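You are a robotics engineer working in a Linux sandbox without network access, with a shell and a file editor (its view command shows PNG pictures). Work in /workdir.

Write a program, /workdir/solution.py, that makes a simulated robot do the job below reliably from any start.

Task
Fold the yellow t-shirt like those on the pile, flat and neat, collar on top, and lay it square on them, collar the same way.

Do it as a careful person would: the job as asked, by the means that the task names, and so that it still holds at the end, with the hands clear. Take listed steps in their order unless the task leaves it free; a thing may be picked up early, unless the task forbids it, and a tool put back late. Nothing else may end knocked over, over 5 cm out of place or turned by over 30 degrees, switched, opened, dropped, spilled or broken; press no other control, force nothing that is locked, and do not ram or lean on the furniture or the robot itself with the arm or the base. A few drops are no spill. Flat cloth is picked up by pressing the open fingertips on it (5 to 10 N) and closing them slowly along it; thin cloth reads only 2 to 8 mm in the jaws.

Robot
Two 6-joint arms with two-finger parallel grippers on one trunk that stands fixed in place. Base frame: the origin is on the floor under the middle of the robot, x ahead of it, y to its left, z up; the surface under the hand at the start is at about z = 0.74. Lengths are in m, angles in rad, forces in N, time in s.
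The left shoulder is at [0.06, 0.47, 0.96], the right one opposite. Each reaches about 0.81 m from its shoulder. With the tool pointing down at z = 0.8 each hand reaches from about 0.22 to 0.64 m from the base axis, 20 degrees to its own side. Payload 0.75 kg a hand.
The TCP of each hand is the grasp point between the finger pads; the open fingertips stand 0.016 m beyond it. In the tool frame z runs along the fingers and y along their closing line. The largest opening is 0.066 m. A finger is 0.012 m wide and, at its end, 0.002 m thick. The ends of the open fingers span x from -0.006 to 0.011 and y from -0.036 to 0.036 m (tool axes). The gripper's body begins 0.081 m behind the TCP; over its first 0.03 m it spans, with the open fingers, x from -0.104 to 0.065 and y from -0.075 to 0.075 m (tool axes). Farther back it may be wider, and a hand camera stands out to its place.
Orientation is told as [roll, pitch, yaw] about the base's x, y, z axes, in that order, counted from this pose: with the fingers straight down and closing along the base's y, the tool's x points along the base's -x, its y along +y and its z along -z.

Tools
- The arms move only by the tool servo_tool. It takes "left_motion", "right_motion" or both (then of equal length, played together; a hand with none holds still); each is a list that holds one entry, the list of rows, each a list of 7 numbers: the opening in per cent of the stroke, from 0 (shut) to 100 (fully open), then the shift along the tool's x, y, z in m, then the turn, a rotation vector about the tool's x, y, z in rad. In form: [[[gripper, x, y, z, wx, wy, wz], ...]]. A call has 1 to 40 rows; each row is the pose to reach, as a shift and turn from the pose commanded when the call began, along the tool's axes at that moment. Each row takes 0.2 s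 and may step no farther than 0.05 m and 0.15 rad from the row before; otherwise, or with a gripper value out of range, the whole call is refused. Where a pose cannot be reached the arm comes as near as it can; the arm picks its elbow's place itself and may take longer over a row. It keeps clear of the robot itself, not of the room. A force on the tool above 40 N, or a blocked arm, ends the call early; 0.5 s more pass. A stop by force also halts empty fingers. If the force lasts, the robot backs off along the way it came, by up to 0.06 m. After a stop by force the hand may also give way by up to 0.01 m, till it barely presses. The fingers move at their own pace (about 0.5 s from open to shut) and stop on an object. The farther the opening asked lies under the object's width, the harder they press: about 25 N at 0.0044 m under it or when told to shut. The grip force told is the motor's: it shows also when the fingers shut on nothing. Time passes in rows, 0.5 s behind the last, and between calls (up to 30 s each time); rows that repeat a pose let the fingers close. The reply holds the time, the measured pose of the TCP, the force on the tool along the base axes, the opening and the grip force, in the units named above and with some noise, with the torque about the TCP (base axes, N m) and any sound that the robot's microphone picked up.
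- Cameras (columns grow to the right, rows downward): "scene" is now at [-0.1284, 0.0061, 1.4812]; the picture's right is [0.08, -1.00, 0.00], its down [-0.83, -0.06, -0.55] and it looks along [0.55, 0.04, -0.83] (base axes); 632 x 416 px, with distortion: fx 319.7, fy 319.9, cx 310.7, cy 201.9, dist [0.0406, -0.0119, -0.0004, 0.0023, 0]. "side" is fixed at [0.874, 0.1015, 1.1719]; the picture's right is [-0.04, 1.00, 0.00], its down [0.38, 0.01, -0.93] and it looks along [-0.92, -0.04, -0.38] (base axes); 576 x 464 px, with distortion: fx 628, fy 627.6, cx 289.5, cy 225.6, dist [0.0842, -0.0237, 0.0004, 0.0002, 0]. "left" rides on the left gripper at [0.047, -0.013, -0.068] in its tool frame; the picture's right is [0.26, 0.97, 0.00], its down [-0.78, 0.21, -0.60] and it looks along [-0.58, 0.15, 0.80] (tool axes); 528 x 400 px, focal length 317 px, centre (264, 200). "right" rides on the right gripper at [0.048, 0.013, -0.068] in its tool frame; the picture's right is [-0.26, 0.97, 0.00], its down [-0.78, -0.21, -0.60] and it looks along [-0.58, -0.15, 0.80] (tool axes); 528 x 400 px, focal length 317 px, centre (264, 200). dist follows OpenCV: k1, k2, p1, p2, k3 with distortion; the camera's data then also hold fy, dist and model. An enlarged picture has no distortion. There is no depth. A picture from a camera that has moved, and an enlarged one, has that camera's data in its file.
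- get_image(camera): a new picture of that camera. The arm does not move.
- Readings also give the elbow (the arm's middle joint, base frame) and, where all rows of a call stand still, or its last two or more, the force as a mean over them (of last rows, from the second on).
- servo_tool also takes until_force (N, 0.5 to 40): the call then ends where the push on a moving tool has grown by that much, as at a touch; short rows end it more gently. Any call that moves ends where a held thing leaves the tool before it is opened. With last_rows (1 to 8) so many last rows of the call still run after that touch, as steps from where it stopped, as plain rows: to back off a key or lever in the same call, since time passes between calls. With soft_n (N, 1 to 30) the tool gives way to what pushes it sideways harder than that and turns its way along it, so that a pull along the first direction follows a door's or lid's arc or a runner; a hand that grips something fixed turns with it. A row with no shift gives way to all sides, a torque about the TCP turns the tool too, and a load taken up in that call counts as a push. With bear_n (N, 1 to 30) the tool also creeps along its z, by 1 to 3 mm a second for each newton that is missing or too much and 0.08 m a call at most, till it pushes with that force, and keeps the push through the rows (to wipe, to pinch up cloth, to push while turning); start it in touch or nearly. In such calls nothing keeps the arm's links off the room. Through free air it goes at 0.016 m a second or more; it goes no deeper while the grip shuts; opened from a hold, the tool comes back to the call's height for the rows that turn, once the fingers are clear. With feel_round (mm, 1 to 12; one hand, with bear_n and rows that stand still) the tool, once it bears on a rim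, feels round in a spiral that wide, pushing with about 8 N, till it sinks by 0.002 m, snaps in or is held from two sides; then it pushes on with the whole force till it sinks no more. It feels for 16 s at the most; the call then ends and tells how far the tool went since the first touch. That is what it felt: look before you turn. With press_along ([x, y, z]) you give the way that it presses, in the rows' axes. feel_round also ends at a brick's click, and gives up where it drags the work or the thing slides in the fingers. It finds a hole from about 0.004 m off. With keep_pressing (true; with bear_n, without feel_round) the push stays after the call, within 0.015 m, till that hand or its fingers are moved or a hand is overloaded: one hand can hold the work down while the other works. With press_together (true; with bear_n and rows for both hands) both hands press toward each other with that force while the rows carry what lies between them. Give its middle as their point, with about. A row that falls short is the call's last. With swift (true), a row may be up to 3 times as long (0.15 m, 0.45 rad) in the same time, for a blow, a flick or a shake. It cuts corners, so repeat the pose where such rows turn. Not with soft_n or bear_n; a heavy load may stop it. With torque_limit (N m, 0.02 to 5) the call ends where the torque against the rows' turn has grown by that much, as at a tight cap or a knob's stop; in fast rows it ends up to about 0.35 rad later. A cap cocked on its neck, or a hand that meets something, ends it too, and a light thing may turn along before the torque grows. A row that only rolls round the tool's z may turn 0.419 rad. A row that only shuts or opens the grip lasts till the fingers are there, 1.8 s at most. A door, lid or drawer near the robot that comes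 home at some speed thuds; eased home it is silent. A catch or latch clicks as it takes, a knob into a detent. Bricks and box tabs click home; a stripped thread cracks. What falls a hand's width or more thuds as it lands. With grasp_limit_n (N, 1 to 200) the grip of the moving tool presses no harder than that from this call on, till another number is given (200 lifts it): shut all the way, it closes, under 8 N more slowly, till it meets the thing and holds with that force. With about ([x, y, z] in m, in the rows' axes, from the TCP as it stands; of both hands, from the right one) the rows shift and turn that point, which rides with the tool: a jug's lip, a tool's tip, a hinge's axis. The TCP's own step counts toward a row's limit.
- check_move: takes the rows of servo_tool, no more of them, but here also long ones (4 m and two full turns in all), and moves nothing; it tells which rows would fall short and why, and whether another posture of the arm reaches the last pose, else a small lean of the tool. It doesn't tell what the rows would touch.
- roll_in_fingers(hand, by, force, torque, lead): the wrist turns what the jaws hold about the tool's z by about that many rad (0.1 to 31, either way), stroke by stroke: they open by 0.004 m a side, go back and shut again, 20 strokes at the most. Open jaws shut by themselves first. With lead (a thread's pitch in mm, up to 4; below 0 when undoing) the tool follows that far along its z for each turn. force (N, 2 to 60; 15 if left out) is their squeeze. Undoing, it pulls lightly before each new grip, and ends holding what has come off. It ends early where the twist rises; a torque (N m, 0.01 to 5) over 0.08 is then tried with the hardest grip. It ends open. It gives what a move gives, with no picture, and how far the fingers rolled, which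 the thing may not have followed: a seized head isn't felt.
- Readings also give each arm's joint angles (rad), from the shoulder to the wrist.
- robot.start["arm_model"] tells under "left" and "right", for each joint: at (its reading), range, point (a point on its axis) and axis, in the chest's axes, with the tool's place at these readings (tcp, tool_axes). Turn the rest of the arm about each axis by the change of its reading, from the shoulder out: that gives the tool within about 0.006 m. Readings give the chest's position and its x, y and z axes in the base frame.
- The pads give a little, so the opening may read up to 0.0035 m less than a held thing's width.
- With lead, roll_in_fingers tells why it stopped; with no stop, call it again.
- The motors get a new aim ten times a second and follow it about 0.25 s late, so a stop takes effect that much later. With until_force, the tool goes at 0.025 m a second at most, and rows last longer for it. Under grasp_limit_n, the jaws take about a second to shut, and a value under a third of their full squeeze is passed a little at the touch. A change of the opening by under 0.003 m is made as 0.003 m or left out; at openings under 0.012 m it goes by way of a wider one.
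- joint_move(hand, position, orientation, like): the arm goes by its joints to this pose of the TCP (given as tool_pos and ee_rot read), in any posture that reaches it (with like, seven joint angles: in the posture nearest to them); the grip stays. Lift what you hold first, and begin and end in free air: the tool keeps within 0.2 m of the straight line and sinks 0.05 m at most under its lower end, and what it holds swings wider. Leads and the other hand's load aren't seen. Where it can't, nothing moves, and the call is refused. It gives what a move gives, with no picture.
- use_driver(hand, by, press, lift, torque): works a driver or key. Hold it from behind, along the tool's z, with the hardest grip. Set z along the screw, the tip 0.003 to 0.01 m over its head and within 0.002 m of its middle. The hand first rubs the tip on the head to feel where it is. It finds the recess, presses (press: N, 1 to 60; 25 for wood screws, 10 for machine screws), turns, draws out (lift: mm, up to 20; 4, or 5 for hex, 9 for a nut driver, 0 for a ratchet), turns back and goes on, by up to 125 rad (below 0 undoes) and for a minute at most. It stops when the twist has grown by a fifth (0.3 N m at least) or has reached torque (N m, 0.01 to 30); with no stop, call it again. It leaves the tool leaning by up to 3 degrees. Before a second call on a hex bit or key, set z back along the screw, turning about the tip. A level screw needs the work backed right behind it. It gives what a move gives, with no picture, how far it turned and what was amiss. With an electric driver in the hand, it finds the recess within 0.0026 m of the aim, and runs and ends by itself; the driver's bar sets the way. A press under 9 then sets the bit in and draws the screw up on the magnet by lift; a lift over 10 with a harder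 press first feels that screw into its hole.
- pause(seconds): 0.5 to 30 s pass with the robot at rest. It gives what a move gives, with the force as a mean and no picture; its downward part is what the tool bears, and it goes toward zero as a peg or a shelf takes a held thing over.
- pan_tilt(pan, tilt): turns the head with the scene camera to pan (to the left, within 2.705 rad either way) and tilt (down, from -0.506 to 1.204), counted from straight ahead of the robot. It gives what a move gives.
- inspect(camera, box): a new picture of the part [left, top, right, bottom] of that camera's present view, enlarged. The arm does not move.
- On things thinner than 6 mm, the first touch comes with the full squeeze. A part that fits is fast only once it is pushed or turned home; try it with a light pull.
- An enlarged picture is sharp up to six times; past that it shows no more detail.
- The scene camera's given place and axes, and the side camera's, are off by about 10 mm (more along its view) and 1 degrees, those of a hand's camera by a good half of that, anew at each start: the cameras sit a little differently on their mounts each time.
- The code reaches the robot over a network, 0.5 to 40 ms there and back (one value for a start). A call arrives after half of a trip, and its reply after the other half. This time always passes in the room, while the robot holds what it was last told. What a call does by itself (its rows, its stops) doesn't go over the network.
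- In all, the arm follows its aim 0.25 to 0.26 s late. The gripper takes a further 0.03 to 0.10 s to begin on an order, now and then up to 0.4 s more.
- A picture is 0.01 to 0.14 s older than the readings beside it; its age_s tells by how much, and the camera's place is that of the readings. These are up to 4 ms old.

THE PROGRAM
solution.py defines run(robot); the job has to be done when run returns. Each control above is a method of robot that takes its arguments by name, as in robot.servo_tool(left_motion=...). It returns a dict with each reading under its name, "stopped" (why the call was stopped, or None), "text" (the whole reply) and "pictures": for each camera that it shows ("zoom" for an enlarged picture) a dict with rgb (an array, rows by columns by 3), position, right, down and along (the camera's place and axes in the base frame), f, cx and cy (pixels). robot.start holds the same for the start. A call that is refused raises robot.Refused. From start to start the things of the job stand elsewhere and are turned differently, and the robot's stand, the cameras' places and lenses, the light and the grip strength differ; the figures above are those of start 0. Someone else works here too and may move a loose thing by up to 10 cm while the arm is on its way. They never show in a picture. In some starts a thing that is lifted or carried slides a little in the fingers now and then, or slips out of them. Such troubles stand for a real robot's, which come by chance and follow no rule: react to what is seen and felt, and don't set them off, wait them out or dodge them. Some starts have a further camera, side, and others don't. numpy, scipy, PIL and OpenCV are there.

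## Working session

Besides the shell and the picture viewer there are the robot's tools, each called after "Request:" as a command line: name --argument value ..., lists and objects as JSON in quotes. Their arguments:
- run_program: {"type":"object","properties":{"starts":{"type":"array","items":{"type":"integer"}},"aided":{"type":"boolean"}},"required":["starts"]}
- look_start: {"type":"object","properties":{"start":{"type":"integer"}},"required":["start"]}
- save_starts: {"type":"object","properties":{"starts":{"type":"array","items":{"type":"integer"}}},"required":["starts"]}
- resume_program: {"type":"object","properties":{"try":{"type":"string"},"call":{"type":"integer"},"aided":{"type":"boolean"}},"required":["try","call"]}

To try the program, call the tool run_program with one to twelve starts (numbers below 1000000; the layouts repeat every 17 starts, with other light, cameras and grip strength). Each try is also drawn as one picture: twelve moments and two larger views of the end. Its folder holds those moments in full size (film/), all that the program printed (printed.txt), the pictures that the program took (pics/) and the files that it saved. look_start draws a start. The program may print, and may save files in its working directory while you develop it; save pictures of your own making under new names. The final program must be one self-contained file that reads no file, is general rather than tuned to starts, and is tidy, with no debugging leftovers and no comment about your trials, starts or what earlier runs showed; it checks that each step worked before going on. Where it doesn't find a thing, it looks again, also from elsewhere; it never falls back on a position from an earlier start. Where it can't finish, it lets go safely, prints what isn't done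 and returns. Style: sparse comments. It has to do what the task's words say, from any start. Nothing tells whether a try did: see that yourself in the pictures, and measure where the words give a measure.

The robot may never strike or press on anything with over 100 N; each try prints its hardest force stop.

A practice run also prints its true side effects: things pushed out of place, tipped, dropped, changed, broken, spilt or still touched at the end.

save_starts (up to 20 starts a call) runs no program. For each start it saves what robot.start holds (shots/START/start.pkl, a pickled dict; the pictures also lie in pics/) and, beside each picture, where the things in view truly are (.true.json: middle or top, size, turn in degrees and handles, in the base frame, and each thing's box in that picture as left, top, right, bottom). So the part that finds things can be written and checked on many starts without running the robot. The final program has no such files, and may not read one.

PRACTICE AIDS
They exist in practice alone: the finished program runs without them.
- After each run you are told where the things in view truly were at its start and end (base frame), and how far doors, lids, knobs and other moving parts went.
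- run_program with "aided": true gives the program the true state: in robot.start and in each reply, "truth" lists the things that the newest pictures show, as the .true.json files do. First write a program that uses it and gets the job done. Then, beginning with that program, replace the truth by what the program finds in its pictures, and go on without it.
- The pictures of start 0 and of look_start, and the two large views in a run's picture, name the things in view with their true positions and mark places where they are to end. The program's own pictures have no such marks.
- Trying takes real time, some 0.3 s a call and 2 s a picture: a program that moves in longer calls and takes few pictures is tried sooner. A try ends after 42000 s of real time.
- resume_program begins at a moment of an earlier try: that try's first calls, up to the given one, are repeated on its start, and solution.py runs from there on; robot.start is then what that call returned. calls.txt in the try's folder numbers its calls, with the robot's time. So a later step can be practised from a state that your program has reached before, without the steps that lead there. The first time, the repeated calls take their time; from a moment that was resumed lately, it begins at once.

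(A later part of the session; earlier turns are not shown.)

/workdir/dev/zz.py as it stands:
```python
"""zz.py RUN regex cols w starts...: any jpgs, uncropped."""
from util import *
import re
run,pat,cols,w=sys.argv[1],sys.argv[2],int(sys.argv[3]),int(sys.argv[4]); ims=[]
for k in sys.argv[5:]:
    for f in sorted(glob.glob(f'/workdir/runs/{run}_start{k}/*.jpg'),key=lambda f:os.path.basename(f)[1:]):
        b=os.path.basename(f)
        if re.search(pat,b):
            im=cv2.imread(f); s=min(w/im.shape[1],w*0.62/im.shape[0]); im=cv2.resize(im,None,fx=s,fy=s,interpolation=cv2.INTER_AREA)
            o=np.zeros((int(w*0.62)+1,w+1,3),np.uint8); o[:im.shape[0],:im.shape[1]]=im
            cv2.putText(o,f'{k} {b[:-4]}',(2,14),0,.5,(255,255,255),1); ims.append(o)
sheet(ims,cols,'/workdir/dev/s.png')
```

```bash
cd /workdir/dev; python3 zz.py 020 'v.*(folded|stacked|home)' 6 330 51 52 54 56 57 58 61 62 63 64; for k in 51 52 54 56 57 58 59 61 62 63 64 65; do echo "== $k"; grep -E "^pile|refit|tuck|hem end|   bundle|   push |on pile|FLAW|FAILED|STOP|LOST|SHORT|PILE MOVED|setback" ../runs/020_start$k/log.txt | cut -c1-190 | uniq; done
```

```text
== 51
pile [ 0.50718406 -0.39670398] -13.223655452469618
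refit [0.262 0.02 ] 177.5
hem end -0.416 goal [0.668 0.007] from [0.295 0.025] span 0.167
   bundle [0.604 0.023] -8 [0.225 0.201] fill 0.887 out [np.float64(0.001), np.float64(0.005)] print 1478 [-0.066  0.007]
pile at [ 0.507 -0.396] -14 goal [0.343 0.058] -8
   push right side 180.0 aside -0.006 slip 0.01 to (0.331-0.361j) -9.0 cost 0.012 0.017 [-0.16  0.    0.16  0.33  0.33  0.33  0.33  0.33]
pile at [ 0.325 -0.382] 0 goal [0.343 0.058] -8
   push right side 90.0 aside 0.006 slip -0.01 to (0.34-0.143j) -7.0 cost 0.013 0.013 [0.33 0.33 0.33 0.33 0.33 0.33 0.33 0.33]
pile at [ 0.334 -0.129] 1 goal [0.343 0.058] -8
   push right side 90.0 aside 0.012 slip -0.02 to (0.347+0.05j) -9.0 cost 0.012 0.002 [0.33 0.33 0.33 0.33 0.33 0.33 0.33 0.33]
pile at [0.345 0.054] -2 goal [0.343 0.058] -8
   bundle [0.604 0.023] -8 [0.226 0.201] fill 0.886 out [np.float64(0.001), np.float64(0.005)] print 1519 [-0.065  0.007]
pile seen [0.    0.001]
   bundle [0.343 0.045] -2 [0.218 0.203] fill 0.891 out [np.float64(0.002), np.float64(0.01)] print 1375 [-0.071  0.003]
on pile [-0.002 -0.009] -1 corners [[-0.006, -0.003], [0.005, -0.001], [0.003, -0.015], [-0.008, -0.017]]
   bundle [0.343 0.046] 0 [0.222 0.2  ] fill 0.884 out [np.float64(0.0), np.float64(0.006)] print 1376 [-0.071  0.005]
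pile at [0.345 0.055] 1 goal [ 0.507 -0.396] -14
   push left side -90.0 aside -0.033 slip 0.24 to (0.435-0.189j) 15.0 cost 0.014 0.016 [0.33 0.33 0.33 0.33 0.33 0.33 0.33 0.45]
   bundle [ 0.402 -0.206] 13 [0.218 0.205] fill 0.907 out [np.float64(0.003), np.float64(0.003)] print 1345 [-0.071 -0.005]
pile at [ 0.402 -0.197] 13 goal [ 0.507 -0.396] -14
   push right side -90.0 aside -0.022 slip 0.46 to (0.506-0.391j) -15.0 cost 0.018 0.001 [0.33 0.33 0.33 0.33 0.33 0.33 0.33 0.33]
   bundle [ 0.449 -0.39 ] -12 [0.224 0.2  ] fill 0.904 out [np.float64(0.0), np.float64(0.002)] print 1459 [-0.07 -0.  ]
pile at [ 0.453 -0.382] -11 goal [ 0.507 -0.396] -14
   push right side 0.0 aside 0.012 slip -0.01 to (0.511-0.395j) -15.0 cost 0.009 0.001 [0.33 0.33 0.33 0.33 0.33 0.33 0.33 0.33]
   bundle [ 0.517 -0.399] -18 [0.221 0.203] fill 0.903 out [np.float64(0.002), np.float64(0.005)] print 1461 [-0.069 -0.003]
pile at [ 0.521 -0.391] -17 goal [ 0.507 -0.396] -14
== 52
pile [ 0.4110017  -0.45300272] 32.040010362865445
refit [0.266 0.015] 177.9
tuck left [-0.349 -0.146]
hem end -0.409 goal [0.664 0.004] from [0.297 0.016] span 0.168
   bundle [0.603 0.007] 0 [0.226 0.21 ] fill 0.902 out [np.float64(0.002), np.float64(0.0)] print 1295 [-0.052 -0.005]
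pile at [ 0.411 -0.453] 32 goal [0.34  0.006] 0
   push right side 90.0 aside 0.028 slip -0.15 to (0.345-0.131j) 4.0 cost 0.016 0.011 [0.33 0.33 0.33 0.33 0.33 0.33 0.33 0.33]
PUSH STOP t=144.2 real=3724 stopped in row 9 (right hand): the force on the tool passed its limit at 40 N (the readings are from after the stop); the commanded pose is now the measured one 
pile at [ 0.349 -0.197] 4 goal [0.34  0.006] 0
   push right side 90.0 aside 0.006 slip -0.01 to (0.345-0.002j) -2.0 cost 0.012 0.003 [0.33 0.33 0.33 0.33 0.33 0.33 0.33 0.33]
pile at [ 0.358 -0.004] -2 goal [0.34  0.006] 0
   bundle [0.603 0.008] -2 [0.224 0.21 ] fill 0.911 out [np.float64(0.002), np.float64(0.003)] print 1291 [-0.051 -0.008]
pile seen [ 0. -0.]
   bundle [ 0.358 -0.002] -6 [0.219 0.223] fill 0.908 out [np.float64(0.003), np.float64(0.002)] print 1417 [-0.055 -0.009]
FLAW the folded shirt is not the size of the others
on pile [0.    0.001] -3 corners [[0.002, 0.011], [0.012, 0.025], [-0.001, -0.009], [-0.011, -0.022]]
FLAW the shirt does not lie square on the pile
   bundle [ 0.358 -0.003] -5 [0.219 0.223] fill 0.906 out [np.float64(0.003), np.float64(0.002)] print 1417 [-0.055 -0.008]
pile at [ 0.358 -0.004] -1 goal [ 0.411 -0.453] 32
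   push left side -90.0 aside -0.012 slip 0.02 to (0.373-0.198j) 10.0 cost 0.012 0.015 [0.33 0.33 0.33 0.33 0.33 0.33 0.33 0.33]
   bundle [ 0.379 -0.201] 7 [0.219 0.221] fill 0.909 out [np.float64(0.005), np.float64(0.002)] print 1408 [-0.055 -0.011]
pile at [ 0.378 -0.202] 11 goal [ 0.411 -0.453] 32
   push right side -90.0 aside 0.003 slip -0.19 to (0.414-0.444j) 31.0 cost 0.014 0.002 [0.33 0.33 0.33 0.33 0.33 0.33 0.33 0.33]
   bundle [ 0.428 -0.445] 28 [0.223 0.234] fill 0.897 out [np.float64(0.004), np.float64(0.003)] print 1423 [-0.061 -0.019]
pile at [ 0.429 -0.447] 31 goal [ 0.411 -0.453] 32
== 54
pile [ 0.472828   -0.32160669] 14.27831871380992
refit [ 0.262 -0.   ] 179.6
hem end -0.408 goal [ 0.66  -0.012] from [ 0.299 -0.002] span 0.164
   bundle [ 0.605 -0.021] 3 [0.213 0.219] fill 0.864 out [np.float64(0.003), np.float64(0.006)] print 1132 [-0.057 -0.011]
FLAW the folded shirt is not the size of the others
pile at [ 0.473 -0.322] 14 goal [ 0.348 -0.034] 3
   push right side 180.0 aside 0.019 slip -0.11 to (0.383-0.332j) 12.0 cost 0.01 0.014 [0.   0.16 0.16 0.16 0.33 0.33 0.33 0.33]
pile at [ 0.368 -0.323] 9 goal [ 0.348 -0.034] 3
   push right side 90.0 aside 0.006 slip -0.01 to (0.345-0.04j) 0.0 cost 0.014 0.002 [0.33 0.33 0.33 0.33 0.33 0.33 0.33 0.33]
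pile at [ 0.36  -0.043] -7 goal [ 0.348 -0.034] 3
   push right side 180.0 aside 0.002 slip -0.31 to (0.346-0.037j) -4.0 cost 0.009 0.005 [-0.16  0.    0.    0.    0.    0.    0.    0.  ]
pile at [ 0.328 -0.032] -12 goal [ 0.348 -0.034] 3
   push right side 90.0 aside -0.014 slip -0.1 to (0.343+0.026j) -5.0 cost 0.01 0.01 [0.33 0.33 0.33 0.33 0.33 0.33 0.33 0.33]
PARK STOP t=155.2 real=3367  
pile at [0.348 0.037] -10 goal [ 0.348 -0.034] 3
   push left side -90.0 aside -0.04 slip 0.13 to (0.349-0.039j) 0.0 cost 0.011 0.001 [0.33 0.33 0.33 0.33 0.33 0.33 0.33 0.33]
pile at [ 0.343 -0.041] -6 goal [ 0.348 -0.034] 3
   push right side 90.0 aside -0.015 slip -0.21 to (0.348-0.026j) -3.0 cost 0.009 0.005 [0.33 0.33 0.33 0.33 0.33 0.33 0.33 0.33]
pile at [ 0.345 -0.029] -5 goal [ 0.348 -0.034] 3
   push left side -90.0 aside -0.042 slip 0.11 to (0.345-0.044j) -3.0 cost 0.009 0.005 [0.33 0.33 0.33 0.33 0.33 0.33 0.33 0.33]
pile at [ 0.344 -0.047] -4 goal [ 0.348 -0.034] 3
   bundle [ 0.604 -0.022] 4 [0.213 0.221] fill 0.861 out [np.float64(0.004), np.float64(0.008)] print 1133 [-0.056 -0.009]
   bundle [ 0.602 -0.021] 4 [0.216 0.218] fill 0.849 out [np.float64(0.004), np.float64(0.008)] print 1145 [-0.057 -0.009]
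pile seen [ 0. -0.]
   bundle [ 0.35 -0.04] -7 [0.218 0.215] fill 0.872 out [np.float64(0.007), np.float64(0.006)] print 1365 [-0.064 -0.01 ]
FLAW the folded shirt is not the size of the others
on pile [0.005 0.007] -3 corners [[0.005, 0.015], [0.016, 0.026], [0.006, -0.0], [-0.006, -0.011]]
FLAW the shirt does not lie square on the pile
   bundle [ 0.351 -0.039] -9 [0.219 0.214] fill 0.87 out [np.float64(0.007), np.float64(0.003)] print 1363 [-0.065 -0.012]
pile at [ 0.345 -0.046] -6 goal [ 0.473 -0.322] 14
   push left side -90.0 aside -0.042 slip 0.34 to (0.426-0.251j) 12.0 cost 0.014 0.012 [0.33 0.33 0.33 0.33 0.33 0.33 0.45 0.7 ]
PUSH STOP t=216.0 real=4590 stopped in row 7 (left hand): the force on the tool passed its limit at 40 N (the readings are from after the stop); the commanded pose is now the measured one 
   bundle [ 0.376 -0.225] 0 [0.216 0.214] fill 0.879 out [np.float64(0.005), np.float64(0.006)] print 1348 [-0.063 -0.011]
pile at [ 0.371 -0.233] 3 goal [ 0.473 -0.322] 14
   push right side 90.0 aside 0.013 slip -0.31 to (0.385-0.171j) 8.0 cost 0.01 0.013 [0.33 0.33 0.33 0.33 0.33 0.33 0.33 0.33]
   bundle [ 0.382 -0.171] 0 [0.216 0.214] fill 0.885 out [np.float64(0.006), np.float64(0.001)] print 1361 [-0.063 -0.011]
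pile at [ 0.377 -0.179] 3 goal [ 0.473 -0.322] 14
   push right side -90.0 aside -0.042 slip 0.43 to (0.471-0.332j) 13.0 cost 0.015 0.003 [0.33 0.33 0.33 0.33 0.33 0.33 0.33 0.33]
   bundle [ 0.425 -0.357] 0 [0.218 0.218] fill 0.859 out [np.float64(0.003), np.float64(0.008)] print 1405 [-0.063 -0.006]
pile at [ 0.42  -0.365] 3 goal [ 0.473 -0.322] 14
   push right side 90.0 aside 0.003 slip -0.2 to (0.43-0.258j) 12.0 cost 0.011 0.011 [0.33 0.33 0.33 0.33 0.33 0.33 0.33 0.33]
   bundle [ 0.429 -0.256] 6 [0.215 0.217] fill 0.882 out [np.float64(0.005), np.float64(0.003)] print 1364 [-0.062 -0.013]
pile at [ 0.425 -0.264] 8 goal [ 0.473 -0.322] 14
   push right side -90.0 aside -0.042 slip 0.42 to (0.471-0.331j) 13.0 cost 0.013 0.003 [0.33 0.33 0.33 0.33 0.33 0.33 0.33 0.33]
   bundle [ 0.46  -0.351] 1 [0.216 0.22 ] fill 0.867 out [np.float64(0.002), np.float64(0.006)] print 1393 [-0.062 -0.012]
pile at [ 0.455 -0.359] 4 goal [ 0.473 -0.322] 14
   push right side 90.0 aside 0.016 slip -0.5 to (0.468-0.327j) 9.0 cost 0.011 0.003 [0.33 0.33 0.33 0.33 0.33 0.33 0.33 0.33]
   bundle [ 0.464 -0.323] 2 [0.216 0.222] fill 0.868 out [np.float64(0.004), np.float64(0.005)] print 1390 [-0.062 -0.015]
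pile at [ 0.46 -0.33] 5 goal [ 0.473 -0.322] 14
== 56
pile [ 0.3931283  -0.50228968] -14.942528837862078
refit [0.263 0.01 ] 178.7
hem end -0.408 goal [0.661 0.001] from [0.298 0.008] span 0.164
   bundle [0.601 0.006] 1 [0.229 0.208] fill 0.901 out [np.float64(0.005), np.float64(0.003)] print 1301 [-0.05  -0.005]
pile at [ 0.393 -0.503] -14 goal [0.336 0.002] 1
   push right side 180.0 aside 0.013 slip -0.11 to (0.336-0.482j) -14.0 cost 0.009 0.018 [0.33 0.33 0.33 0.33 0.33 0.33 0.33 0.33]
pile at [ 0.324 -0.479] -17 goal [0.336 0.002] 1
   push right side 90.0 aside -0.022 slip 0.13 to (0.337-0.179j) -0.0 cost 0.015 0.012 [0.33 0.33 0.33 0.33 0.33 0.33 0.33 0.33]
pile at [ 0.35  -0.175] 1 goal [0.336 0.002] 1
   push right side 90.0 aside -0.01 slip 0.11 to (0.327+0.004j) 1.0 cost 0.012 0.002 [0.33 0.33 0.33 0.33 0.33 0.33 0.33 0.33]
pile at [0.331 0.006] 3 goal [0.336 0.002] 1
   bundle [0.601 0.006] -1 [0.229 0.208] fill 0.9 out [np.float64(0.005), np.float64(0.003)] print 1300 [-0.05  -0.007]
pile seen [ 0. -0.]
   bundle [0.33  0.006] 0 [0.224 0.216] fill 0.9 out [np.float64(0.003), np.float64(0.002)] print 1444 [-0.052 -0.01 ]
FLAW the folded shirt is not the size of the others
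on pile [-0.001 -0.   ] -3 corners [[0.002, 0.008], [0.007, 0.019], [-0.004, -0.008], [-0.009, -0.019]]
   bundle [0.33  0.006] 0 [0.224 0.216] fill 0.901 out [np.float64(0.003), np.float64(0.002)] print 1446 [-0.052 -0.01 ]
pile at [0.331 0.006] 3 goal [ 0.393 -0.503] -14
   push left side -90.0 aside -0.021 slip 0.22 to (0.388-0.201j) 3.0 cost 0.013 0.015 [0.33 0.33 0.33 0.33 0.33 0.33 0.33 0.45]
   bundle [ 0.381 -0.204] 0 [0.223 0.216] fill 0.895 out [np.float64(0.004), np.float64(0.002)] print 1383 [-0.05  -0.009]
pile at [ 0.383 -0.204] 3 goal [ 0.393 -0.503] -14
   push right side -90.0 aside 0.002 slip 0.08 to (0.385-0.504j) -14.0 cost 0.015 0.002 [0.33 0.33 0.33 0.33 0.33 0.33 0.33 0.33]
   bundle [ 0.347 -0.505] -26 [0.221 0.217] fill 0.887 out [np.float64(0.006), np.float64(0.001)] print 1394 [-0.047 -0.009]
pile at [ 0.348 -0.505] -23 goal [ 0.393 -0.503] -14
   push right side 90.0 aside 0.009 slip -0.21 to (0.39-0.441j) -19.0 cost 0.01 0.01 [0.33 0.33 0.33 0.33 0.33 0.33 0.33 0.33]
   bundle [ 0.387 -0.43 ] -22 [0.221 0.215] fill 0.886 out [np.float64(0.007), np.float64(0.001)] print 1398 [-0.047 -0.009]
pile at [ 0.388 -0.431] -19 goal [ 0.393 -0.503] -14
   push right side -90.0 aside -0.042 slip 0.33 to (0.391-0.509j) -13.0 cost 0.011 0.001 [0.33 0.33 0.33 0.33 0.33 0.33 0.33 0.33]
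   bundle [ 0.368 -0.522] -19 [0.221 0.217] fill 0.898 out [np.float64(0.001), np.float64(0.003)] print 1378 [-0.047 -0.008]
pile at [ 0.369 -0.522] -16 goal [ 0.393 -0.503] -14
   push right side 90.0 aside 0.036 slip -0.41 to (0.39-0.497j) -15.0 cost 0.01 0.001 [0.33 0.33 0.33 0.33 0.33 0.33 0.33 0.33]
   bundle [ 0.388 -0.488] -19 [0.221 0.215] fill 0.9 out [np.float64(0.001), np.float64(0.003)] print 1372 [-0.046 -0.009]
pile at [ 0.389 -0.488] -17 goal [ 0.393 -0.503] -14
== 57
pile [ 0.40101639 -0.3823161 ] -24.10985355995526
refit [0.255 0.028] 176.9
hem end -0.408 goal [0.652 0.006] from [0.289 0.032] span 0.165
   bundle [0.581 0.012] -5 [0.227 0.204] fill 0.876 out [np.float64(0.005), np.float64(0.004)] print 1260 [-0.073 -0.006]
pile at [ 0.4   -0.383] -22 goal [0.33  0.036] -5
   push right side 180.0 aside 0.027 slip -0.48 to (0.312-0.303j) -4.0 cost 0.015 0.02 [0.33 0.33 0.33 0.33 0.33 0.33 0.33 0.33]
pile at [ 0.306 -0.327] 4 goal [0.33  0.036] -5
   push right side 90.0 aside 0.016 slip -0.12 to (0.321-0.147j) -1.0 cost 0.012 0.012 [0.33 0.33 0.33 0.33 0.33 0.33 0.33 0.33]
PUSH STOP t=137.7 real=3470 stopped in row 6 (right hand): the force on the tool passed its limit at 40 N (the readings are from after the stop); the commanded pose is now the measured one 
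pile at [ 0.305 -0.192] 7 goal [0.33  0.036] -5
   push right side 90.0 aside 0.022 slip -0.13 to (0.328+0.033j) -6.0 cost 0.013 0.001 [0.33 0.33 0.33 0.33 0.33 0.33 0.33 0.33]
pile at [0.31  0.035] 1 goal [0.33  0.036] -5
   bundle [0.581 0.012] -5 [0.227 0.204] fill 0.877 out [np.float64(0.005), np.float64(0.004)] print 1290 [-0.072 -0.006]
pile seen [0.    0.001]
   bundle [0.314 0.033] 0 [0.22 0.21] fill 0.881 out [np.float64(0.009), np.float64(0.005)] print 1354 [-0.072 -0.008]
on pile [ 0.004 -0.002] -1 corners [[0.002, 0.006], [0.011, 0.011], [0.007, -0.01], [-0.002, -0.015]]
   bundle [0.314 0.033] 0 [0.22 0.21] fill 0.881 out [np.float64(0.009), np.float64(0.005)] print 1368 [-0.072 -0.008]
pile at [0.31  0.035] 1 goal [ 0.4   -0.383] -22
   push left side -90.0 aside -0.027 slip 0.23 to (0.381-0.2j) 8.0 cost 0.014 0.015 [0.33 0.33 0.33 0.33 0.33 0.33 0.33 0.33]
PUSH STOP t=172.2 real=4221 stopped in row 3 (left hand): the force on the tool passed its limit at 52 N (the readings are from after the stop); the commanded pose is now the measured one 
   bundle [0.314 0.033] 0 [0.22 0.21] fill 0.881 out [np.float64(0.009), np.float64(0.005)] print 1361 [-0.072 -0.008]
pile at [0.31  0.035] 1 goal [ 0.4   -0.383] -22
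   push left side -90.0 aside -0.027 slip 0.23 to (0.381-0.2j) 8.0 cost 0.014 0.015 [0.33 0.33 0.33 0.33 0.33 0.33 0.33 0.33]
PARK STOP t=185.4 real=4438  
   bundle [ 0.368 -0.206] 6 [0.22  0.208] fill 0.886 out [np.float64(0.009), np.float64(0.002)] print 504 [-0.09  -0.002]
pile at [ 0.364 -0.204] 7 goal [ 0.4   -0.383] -22
   push right side -90.0 aside -0.001 slip 0.28 to (0.403-0.388j) -19.0 cost 0.015 0.002 [0.33 0.33 0.33 0.33 0.33 0.33 0.33 0.33]
   bundle [ 0.377 -0.396] -22 [0.222 0.206] fill 0.887 out [np.float64(0.009), np.float64(0.002)] print 618 [-0.079 -0.008]
pile at [ 0.374 -0.393] -21 goal [ 0.4   -0.383] -22
   push right side 90.0 aside 0.042 slip -0.5 to (0.387-0.382j) -20.0 cost 0.009 0.005 [0.33 0.33 0.33 0.33 0.33 0.33 0.33 0.33]
   bundle [ 0.387 -0.375] -21 [0.224 0.205] fill 0.88 out [np.float64(0.01), np.float64(0.003)] print 615 [-0.078 -0.008]
pile at [ 0.384 -0.372] -20 goal [ 0.4   -0.383] -22
== 58
pile [ 0.39176932 -0.46925339] -22.963937969693635
refit [ 0.249 -0.011] -178.4
tuck left [-0.042 -0.11 ]
tuck left [-0.068 -0.119]
tuck left [-0.    -0.125]
< truncated 37 characters >m [0.274 0.032] span 0.172
   bundle [0.579 0.006] 4 [0.235 0.198] fill 0.901 out [np.float64(0.001), np.float64(0.002)] print 551 [-0.064  0.002]
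pile at [ 0.391 -0.469] -23 goal [ 0.328 -0.012] 4
   push right side 90.0 aside -0.042 slip 0.27 to (0.35-0.155j) 13.0 cost 0.017 0.012 [0.33 0.33 0.33 0.33 0.33 0.33 0.33 0.33]
pile at [ 0.377 -0.148] 17 goal [ 0.328 -0.012] 4
   push right side 90.0 aside 0.002 slip 0.1 to (0.329-0.005j) 8.0 cost 0.011 0.003 [0.33 0.33 0.33 0.33 0.33 0.33 0.33 0.33]
pile at [0.339 0.001] 11 goal [ 0.328 -0.012] 4
   bundle [0.579 0.008] 4 [0.235 0.196] fill 0.895 out [np.float64(0.002), np.float64(0.002)] print 673 [-0.058 -0.   ]
pile seen [-0.001 -0.001]
   bundle [ 0.334 -0.001] 12 [0.228 0.201] fill 0.903 out [np.float64(0.002), np.float64(0.002)] print 685 [-0.068  0.006]
on pile [-0.006 -0.001] 1 corners [[-0.008, 0.007], [-0.007, 0.003], [-0.003, -0.009], [-0.004, -0.005]]
   bundle [ 0.334 -0.001] 12 [0.228 0.201] fill 0.902 out [np.float64(0.002), np.float64(0.002)] print 683 [-0.068  0.006]
pile at [0.339 0.001] 11 goal [ 0.391 -0.469] -23
   push left side -90.0 aside -0.01 slip 0.11 to (0.393-0.172j) 11.0 cost 0.012 0.016 [0.33 0.33 0.33 0.33 0.33 0.33 0.33 0.33]
   bundle [ 0.389 -0.175] 11 [0.228 0.203] fill 0.908 out [np.float64(0.003), np.float64(0.005)] print 119 [-0.102  0.017]
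pile at [ 0.395 -0.173] 10 goal [ 0.391 -0.469] -23
   push right side -90.0 aside 0.014 slip 0.06 to (0.391-0.47j) -24.0 cost 0.016 0.0 [0.33 0.33 0.33 0.33 0.33 0.33 0.33 0.33]
   bundle [ 0.384 -0.461] -24 [0.229 0.201] fill 0.906 out [np.float64(0.002), np.float64(0.004)] print 605 [-0.072  0.002]
pile at [ 0.389 -0.462] -25 goal [ 0.391 -0.469] -23
== 59
pile [ 0.51096269 -0.36511395] 15.424234304071568
FAILED the shirt would not lie flat
== 61
pile [ 0.50507358 -0.36625068] 7.975782967370872
refit [ 0.267 -0.001] 179.5
hem end -0.409 goal [ 0.666 -0.003] from [0.299 0.005] span 0.174
   bundle [ 0.602 -0.004] 0 [0.228 0.208] fill 0.876 out [np.float64(0.002), np.float64(0.006)] print 1446 [-0.056 -0.008]
pile at [ 0.505 -0.366] 8 goal [ 0.338 -0.004] 0
   push right side 180.0 aside 0.007 slip -0.11 to (0.415-0.371j) 11.0 cost 0.01 0.016 [-0.16  0.    0.    0.16  0.16  0.33  0.33  0.33]
pile at [ 0.395 -0.362] 6 goal [ 0.338 -0.004] 0
   push right side 90.0 aside -0.006 slip 0.0 to (0.384-0.273j) 8.0 cost 0.01 0.014 [0.33 0.33 0.33 0.33 0.33 0.33 0.33 0.33]
pile at [ 0.39  -0.267] 4 goal [ 0.338 -0.004] 0
   push right side 90.0 aside -0.027 slip 0.22 to (0.346-0.136j) 8.0 cost 0.011 0.011 [0.33 0.33 0.33 0.33 0.33 0.33 0.33 0.33]
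pile at [ 0.355 -0.13 ] 5 goal [ 0.338 -0.004] 0
   push right side 90.0 aside -0.004 slip 0.1 to (0.336-0.011j) 1.0 cost 0.011 0.001 [0.33 0.33 0.33 0.33 0.33 0.33 0.33 0.33]
pile at [ 0.351 -0.013] -2 goal [ 0.338 -0.004] 0
   bundle [ 0.6   -0.004] 0 [0.228 0.208] fill 0.875 out [np.float64(0.002), np.float64(0.006)] print 1472 [-0.054 -0.008]
pile seen [0. 0.]
   bundle [ 0.35  -0.016] -3 [0.218 0.207] fill 0.911 out [np.float64(0.002), np.float64(0.007)] print 1415 [-0.062 -0.004]
on pile [-0.002 -0.003] -1 corners [[-0.005, 0.004], [0.006, 0.008], [0.002, -0.01], [-0.009, -0.014]]
   bundle [ 0.349 -0.016] -4 [0.218 0.205] fill 0.918 out [np.float64(0.001), np.float64(0.005)] print 1412 [-0.062 -0.006]
pile at [ 0.351 -0.013] -3 goal [ 0.505 -0.366] 8
   push left side -90.0 aside -0.039 slip 0.24 to (0.406-0.188j) 13.0 cost 0.013 0.014 [0.33 0.33 0.33 0.33 0.33 0.33 0.33 0.33]
   bundle [ 0.384 -0.203] 7 [0.218 0.214] fill 0.903 out [np.float64(0.003), np.float64(0.003)] print 1432 [-0.062 -0.009]
pile at [ 0.385 -0.2  ] 9 goal [ 0.505 -0.366] 8
   push right side -90.0 aside -0.042 slip 0.5 to (0.51-0.363j) 9.0 cost 0.016 0.001 [0.33 0.33 0.33 0.33 0.33 0.33 0.33 0.33]
   bundle [ 0.423 -0.383] -3 [0.219 0.217] fill 0.898 out [np.float64(0.004), np.float64(0.004)] print 1428 [-0.06  -0.013]
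pile at [ 0.425 -0.38 ] -2 goal [ 0.505 -0.366] 8
   push right side 90.0 aside 0.034 slip -0.5 to (0.442-0.351j) 0.0 cost 0.01 0.011 [0.33 0.33 0.33 0.33 0.33 0.33 0.33 0.33]
   bundle [ 0.435 -0.349] -5 [0.219 0.214] fill 0.901 out [np.float64(0.003), np.float64(0.004)] print 1437 [-0.06  -0.012]
pile at [ 0.437 -0.347] -4 goal [ 0.505 -0.366] 8
   push right side -90.0 aside -0.042 slip 0.32 to (0.441-0.362j) -2.0 cost 0.009 0.011 [0.33 0.33 0.33 0.33 0.33 0.33 0.33 0.33]
   bundle [ 0.436 -0.376] 0 [0.219 0.216] fill 0.898 out [np.float64(0.0), np.float64(0.005)] print 1441 [-0.061 -0.009]
pile at [ 0.438 -0.373] 1 goal [ 0.505 -0.366] 8
   push right side 90.0 aside 0.009 slip -0.22 to (0.441-0.358j) 2.0 cost 0.009 0.01 [0.33 0.33 0.33 0.33 0.33 0.33 0.33 0.33]
   bundle [ 0.438 -0.354] -4 [0.219 0.214] fill 0.902 out [np.float64(0.004), np.float64(0.005)] print 1439 [-0.06  -0.013]
pile at [ 0.44  -0.352] -3 goal [ 0.505 -0.366] 8
   push right side 0.0 aside 0.032 slip -0.41 to (0.5-0.378j) 2.0 cost 0.011 0.007 [0.33 0.33 0.33 0.33 0.33 0.33 0.33 0.33]
   bundle [ 0.496 -0.372] -3 [0.22  0.214] fill 0.904 out [np.float64(0.003), np.float64(0.004)] print 1436 [-0.059 -0.014]
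pile at [ 0.498 -0.369] -2 goal [ 0.505 -0.366] 8
== 62
pile [ 0.46774173 -0.38966094] -27.547600330740224
refit [0.263 0.007] 177.4
tuck left [-0.378 -0.106]
tuck left [-0.382 -0.112]
tuck left [-0.324 -0.114]
hem end -0.4 goal [ 0.654 -0.001] from [0.297 0.005] span 0.159
   bundle [ 0.601 -0.004] 0 [0.214 0.188] fill 0.889 out [np.float64(0.0), np.float64(0.004)] print 1308 [-0.071 -0.005]
pile at [ 0.467 -0.39 ] -26 goal [ 0.343 -0.003] 0
   push right side 180.0 aside 0.001 slip -0.19 to (0.349-0.319j) -11.0 cost 0.012 0.015 [0.16 0.33 0.33 0.33 0.33 0.33 0.33 0.33]
pile at [ 0.339 -0.328] -10 goal [ 0.343 -0.003] 0
   push right side 90.0 aside -0.016 slip 0.12 to (0.332+0.003j) -0.0 cost 0.015 0.004 [0.33 0.33 0.33 0.33 0.33 0.33 0.33 0.33]
pile at [0.346 0.004] 0 goal [ 0.343 -0.003] 0
   bundle [ 0.601 -0.005] 0 [0.213 0.19 ] fill 0.883 out [np.float64(0.0), np.float64(0.004)] print 1300 [-0.071 -0.003]
pile seen [-0.001  0.001]
   bundle [0.352 0.004] -7 [0.22  0.201] fill 0.895 out [np.float64(0.011), np.float64(0.002)] print 1218 [-0.079 -0.008]
on pile [0.006 0.   ] -7 corners [[0.014, -0.009], [0.025, 0.02], [-0.001, 0.009], [-0.012, -0.019]]
FLAW the shirt does not lie square on the pile
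   bundle [0.352 0.004] -7 [0.22  0.201] fill 0.897 out [np.float64(0.01), np.float64(0.003)] print 1216 [-0.079 -0.007]
pile at [0.346 0.004] 1 goal [ 0.467 -0.39 ] -26
   push left side -90.0 aside -0.033 slip 0.23 to (0.403-0.171j) 11.0 cost 0.013 0.018 [0.33 0.33 0.33 0.33 0.33 0.33 0.33 0.33]
PUSH STOP t=195.8 real=4882 stopped in row 3 (left hand): the force on the tool passed its limit at 40 N (the readings are from after the stop); the commanded pose is now the measured one 
   bundle [0.352 0.004] -7 [0.219 0.201] fill 0.898 out [np.float64(0.01), np.float64(0.003)] print 1218 [-0.079 -0.007]
pile at [0.346 0.004] 1 goal [ 0.467 -0.39 ] -26
   push left side -90.0 aside -0.033 slip 0.23 to (0.403-0.171j) 11.0 cost 0.013 0.018 [0.33 0.33 0.33 0.33 0.33 0.33 0.33 0.33]
PUSH STOP t=204.3 real=4978 stopped in row 2 (left hand): the force on the tool passed its limit at 40 N (the readings are from after the stop); the commanded pose is now the measured one 
   bundle [ 0.355 -0.061] -12 [0.221 0.197] fill 0.907 out [np.float64(0.006), np.float64(0.002)] print 1122 [-0.081 -0.006]
pile at [ 0.348 -0.061] -4 goal [ 0.467 -0.39 ] -26
   push left side -90.0 aside -0.042 slip 0.33 to (0.39-0.18j) 6.0 cost 0.012 0.02 [0.33 0.33 0.33 0.33 0.33 0.33 0.33 0.33]
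PUSH STOP t=211.2 real=5023 stopped in row 3 (left hand): the force on the tool passed its limit at 40 N (the readings are from after the stop); the commanded pose is now the measured one 
   bundle [ 0.354 -0.062] -10 [0.22  0.197] fill 0.91 out [np.float64(0.005), np.float64(0.002)] print 1124 [-0.081 -0.004]
pile at [ 0.348 -0.062] -3 goal [ 0.467 -0.39 ] -26
   push left side -90.0 aside -0.042 slip 0.42 to (0.412-0.213j) 1.0 cost 0.013 0.018 [0.33 0.33 0.33 0.33 0.33 0.33 0.33 0.58]
PUSH STOP t=218.8 real=5065 stopped in row 6 (left hand): the force on the tool passed its limit at 40 N (the readings are from after the stop); the commanded pose is now the measured one 
   bundle [ 0.355 -0.086] -12 [0.22  0.197] fill 0.909 out [np.float64(0.006), np.float64(0.003)] print 1135 [-0.081 -0.003]
pile at [ 0.349 -0.086] -4 goal [ 0.467 -0.39 ] -26
   push left side -90.0 aside -0.042 slip 0.51 to (0.417-0.224j) -0.0 cost 0.017 0.018 [0.33 0.33 0.33 0.33 0.33 0.33 0.45 0.58]
PUSH STOP t=226.7 real=5117 stopped in row 6 (left hand): the force on the tool passed its limit at 40 N (the readings are from after the stop); the commanded pose is now the measured one 
   bundle [ 0.355 -0.119] -15 [0.222 0.198] fill 0.902 out [np.float64(0.008), np.float64(0.002)] print 1146 [-0.082 -0.006]
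pile at [ 0.349 -0.119] -8 goal [ 0.467 -0.39 ] -26
   push left side -90.0 aside -0.042 slip 0.52 to (0.4-0.227j) 1.0 cost 0.022 0.028 [0.33 0.33 0.33 0.33 0.33 0.33 0.45 0.58]
PUSH STOP t=235.4 real=5183 stopped in row 4 (left hand): the force on the tool passed its limit at 40 N (the readings are from after the stop); the commanded pose is now the measured one 
   bundle [ 0.362 -0.192] -18 [0.222 0.198] fill 0.906 out [np.float64(0.008), np.float64(0.002)] print 1147 [-0.081 -0.007]
pile at [ 0.356 -0.191] -11 goal [ 0.467 -0.39 ] -26
   push right side -90.0 aside -0.042 slip 0.49 to (0.424-0.457j) -18.0 cost 0.017 0.011 [0.33 0.33 0.33 0.33 0.33 0.33 0.33 0.33]
   bundle [ 0.375 -0.452] -32 [0.224 0.202] fill 0.906 out [np.float64(0.004), np.float64(0.004)] print 1245 [-0.081 -0.003]
pile at [ 0.369 -0.449] -24 goal [ 0.467 -0.39 ] -26
   push right side 90.0 aside 0.021 slip -0.22 to (0.433-0.363j) -24.0 cost 0.011 0.009 [0.33 0.33 0.33 0.33 0.33 0.33 0.33 0.33]
   bundle [ 0.432 -0.354] -29 [0.225 0.197] fill 0.907 out [np.float64(0.007), np.float64(0.002)] print 1032 [-0.082 -0.007]
pile at [ 0.426 -0.352] -22 goal [ 0.467 -0.39 ] -26
   push right side -90.0 aside -0.025 slip 0.32 to (0.425-0.368j) -22.0 cost 0.009 0.011 [0.33 0.33 0.33 0.33 0.33 0.33 0.33 0.33]
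   bundle [ 0.425 -0.375] -30 [0.225 0.198] fill 0.909 out [np.float64(0.006), np.float64(0.003)] print 1031 [-0.082 -0.005]
pile at [ 0.419 -0.373] -22 goal [ 0.467 -0.39 ] -26
   push right side 90.0 aside 0.042 slip -0.32 to (0.429-0.361j) -23.0 cost 0.009 0.01 [0.33 0.33 0.33 0.33 0.33 0.33 0.33 0.33]
== 63
pile [ 0.45912404 -0.35745856] 1.1002894258009874
refit [0.265 0.011] 178.3
hem end -0.406 goal [ 0.661 -0.001] from [0.295 0.013] span 0.17
   bundle [0.593 0.008] -3 [0.217 0.203] fill 0.893 out [np.float64(0.004), np.float64(0.005)] print 436 [-0.085  0.018]
pile at [ 0.459 -0.357] 1 goal [0.335 0.024] -3
   push right side 180.0 aside 0.012 slip -0.01 to (0.354-0.354j) -5.0 cost 0.01 0.016 [0.   0.16 0.33 0.33 0.33 0.33 0.33 0.33]
pile at [ 0.347 -0.36 ] -2 goal [0.335 0.024] -3
   push right side 90.0 aside 0.006 slip -0.0 to (0.35-0.3j) -3.0 cost 0.009 0.016 [0.33 0.33 0.33 0.33 0.33 0.33 0.33 0.33]
pile at [ 0.346 -0.285] 0 goal [0.335 0.024] -3
   push right side 90.0 aside -0.004 slip 0.1 to (0.336+0.016j) -9.0 cost 0.014 0.004 [0.33 0.33 0.33 0.33 0.33 0.33 0.33 0.33]
pile at [0.357 0.024] -4 goal [0.335 0.024] -3
   bundle [0.593 0.008] -2 [0.219 0.203] fill 0.889 out [np.float64(0.004), np.float64(0.004)] print 488 [-0.083  0.02 ]
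pile seen [-0.001 -0.001]
   bundle [0.362 0.027] -4 [0.214 0.209] fill 0.89 out [np.float64(0.004), np.float64(0.003)] print 674 [-0.08  0.01]
on pile [0.005 0.003] 0 corners [[-0.003, 0.014], [0.012, 0.014], [0.012, -0.007], [-0.003, -0.007]]
   bundle [0.361 0.027] -5 [0.214 0.21 ] fill 0.89 out [np.float64(0.004), np.float64(0.003)] print 678 [-0.079  0.009]
pile at [0.356 0.024] -5 goal [ 0.459 -0.357] 1
   push left side -90.0 aside -0.028 slip 0.13 to (0.39-0.169j) 12.0 cost 0.013 0.013 [0.33 0.33 0.33 0.33 0.33 0.33 0.33 0.33]
   bundle [ 0.4   -0.167] 12 [0.214 0.208] fill 0.897 out [np.float64(0.002), np.float64(0.004)] print 353 [-0.086  0.01 ]
pile at [ 0.396 -0.172] 12 goal [ 0.459 -0.357] 1
   push right side -90.0 aside -0.009 slip 0.2 to (0.459-0.361j) 0.0 cost 0.013 0.0 [0.33 0.33 0.33 0.33 0.33 0.33 0.33 0.33]
   bundle [ 0.444 -0.357] 2 [0.216 0.212] fill 0.891 out [np.float64(0.003), np.float64(0.003)] print 250 [-0.099  0.004]
pile at [ 0.439 -0.36 ] 2 goal [ 0.459 -0.357] 1
== 64
pile [ 0.50115878 -0.37764522] -24.10985355995526
refit [0.257 0.012] 179.1
hem end -0.413 goal [0.66  0.001] from [0.29  0.017] span 0.166
   bundle [0.593 0.001] -2 [0.228 0.201] fill 0.913 out [np.float64(0.002), np.float64(0.002)] print 0 
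FLAW the front does not show in the middle
pile at [ 0.501 -0.378] -23 goal [0.329 0.008] -2
   push right side 180.0 aside -0.012 slip 0.01 to (0.33-0.323j) -13.0 cost 0.012 0.015 [0.   0.16 0.16 0.33 0.33 0.33 0.33 0.33]
pile at [ 0.33  -0.305] -19 goal [0.329 0.008] -2
   push right side 90.0 aside -0.033 slip 0.24 to (0.319+0.001j) -2.0 cost 0.016 0.004 [0.33 0.33 0.33 0.33 0.33 0.33 0.33 0.33]
pile at [0.34  0.001] -2 goal [0.329 0.008] -2
   bundle [ 0.593 -0.   ] 1 [0.227 0.2  ] fill 0.922 out [np.float64(0.001), np.float64(0.003)] print 0 
pile seen [0.    0.001]
   bundle [0.334 0.005] 0 [0.208 0.21 ] fill 0.893 out [np.float64(0.004), np.float64(0.004)] print 217 [-0.095  0.005]
FLAW the front does not show in the middle
on pile [-0.007  0.003] 2 corners [[-0.021, 0.018], [-0.0, 0.01], [0.008, -0.011], [-0.013, -0.003]]
   bundle [0.334 0.006] -2 [0.208 0.208] fill 0.898 out [np.float64(0.005), np.float64(0.002)] print 211 [-0.096  0.002]
pile at [0.341 0.002] -4 goal [ 0.501 -0.378] -23
   push left side -90.0 aside -0.042 slip 0.34 to (0.411-0.173j) 11.0 cost 0.014 0.02 [0.33 0.33 0.33 0.33 0.33 0.33 0.33 0.33]
   bundle [ 0.393 -0.175] 10 [0.209 0.21 ] fill 0.892 out [np.float64(0.007), np.float64(0.002)] print 135 [-0.1    0.009]
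pile at [ 0.4   -0.177] 7 goal [ 0.501 -0.378] -23
   push right side -90.0 aside -0.028 slip 0.47 to (0.493-0.378j) -15.0 cost 0.017 0.007 [0.33 0.33 0.33 0.33 0.33 0.33 0.33 0.33]
   bundle [ 0.403 -0.362] -24 [0.207 0.206] fill 0.886 out [np.float64(0.005), np.float64(0.004)] print 95 [-0.1    0.006]
pile at [ 0.408 -0.367] -26 goal [ 0.501 -0.378] -23
   push right side 90.0 aside 0.015 slip -0.21 to (0.436-0.331j) -25.0 cost 0.009 0.01 [0.33 0.33 0.33 0.33 0.33 0.33 0.33 0.33]
   bundle [ 0.443 -0.323] -27 [0.209 0.205] fill 0.878 out [np.float64(0.004), np.float64(0.005)] print 112 [-0.1    0.001]
pile at [ 0.447 -0.329] -30 goal [ 0.501 -0.378] -23
   push right side 0.0 aside 0.007 slip -0.21 to (0.506-0.377j) -23.0 cost 0.01 0.001 [0.33 0.33 0.33 0.33 0.33 0.33 0.33 0.33]
   bundle [ 0.502 -0.372] -24 [0.213 0.213] fill 0.893 out [np.float64(0.005), np.float64(0.006)] print 245 [-0.098  0.002]
pile at [ 0.507 -0.378] -27 goal [ 0.501 -0.378] -23
== 65
```

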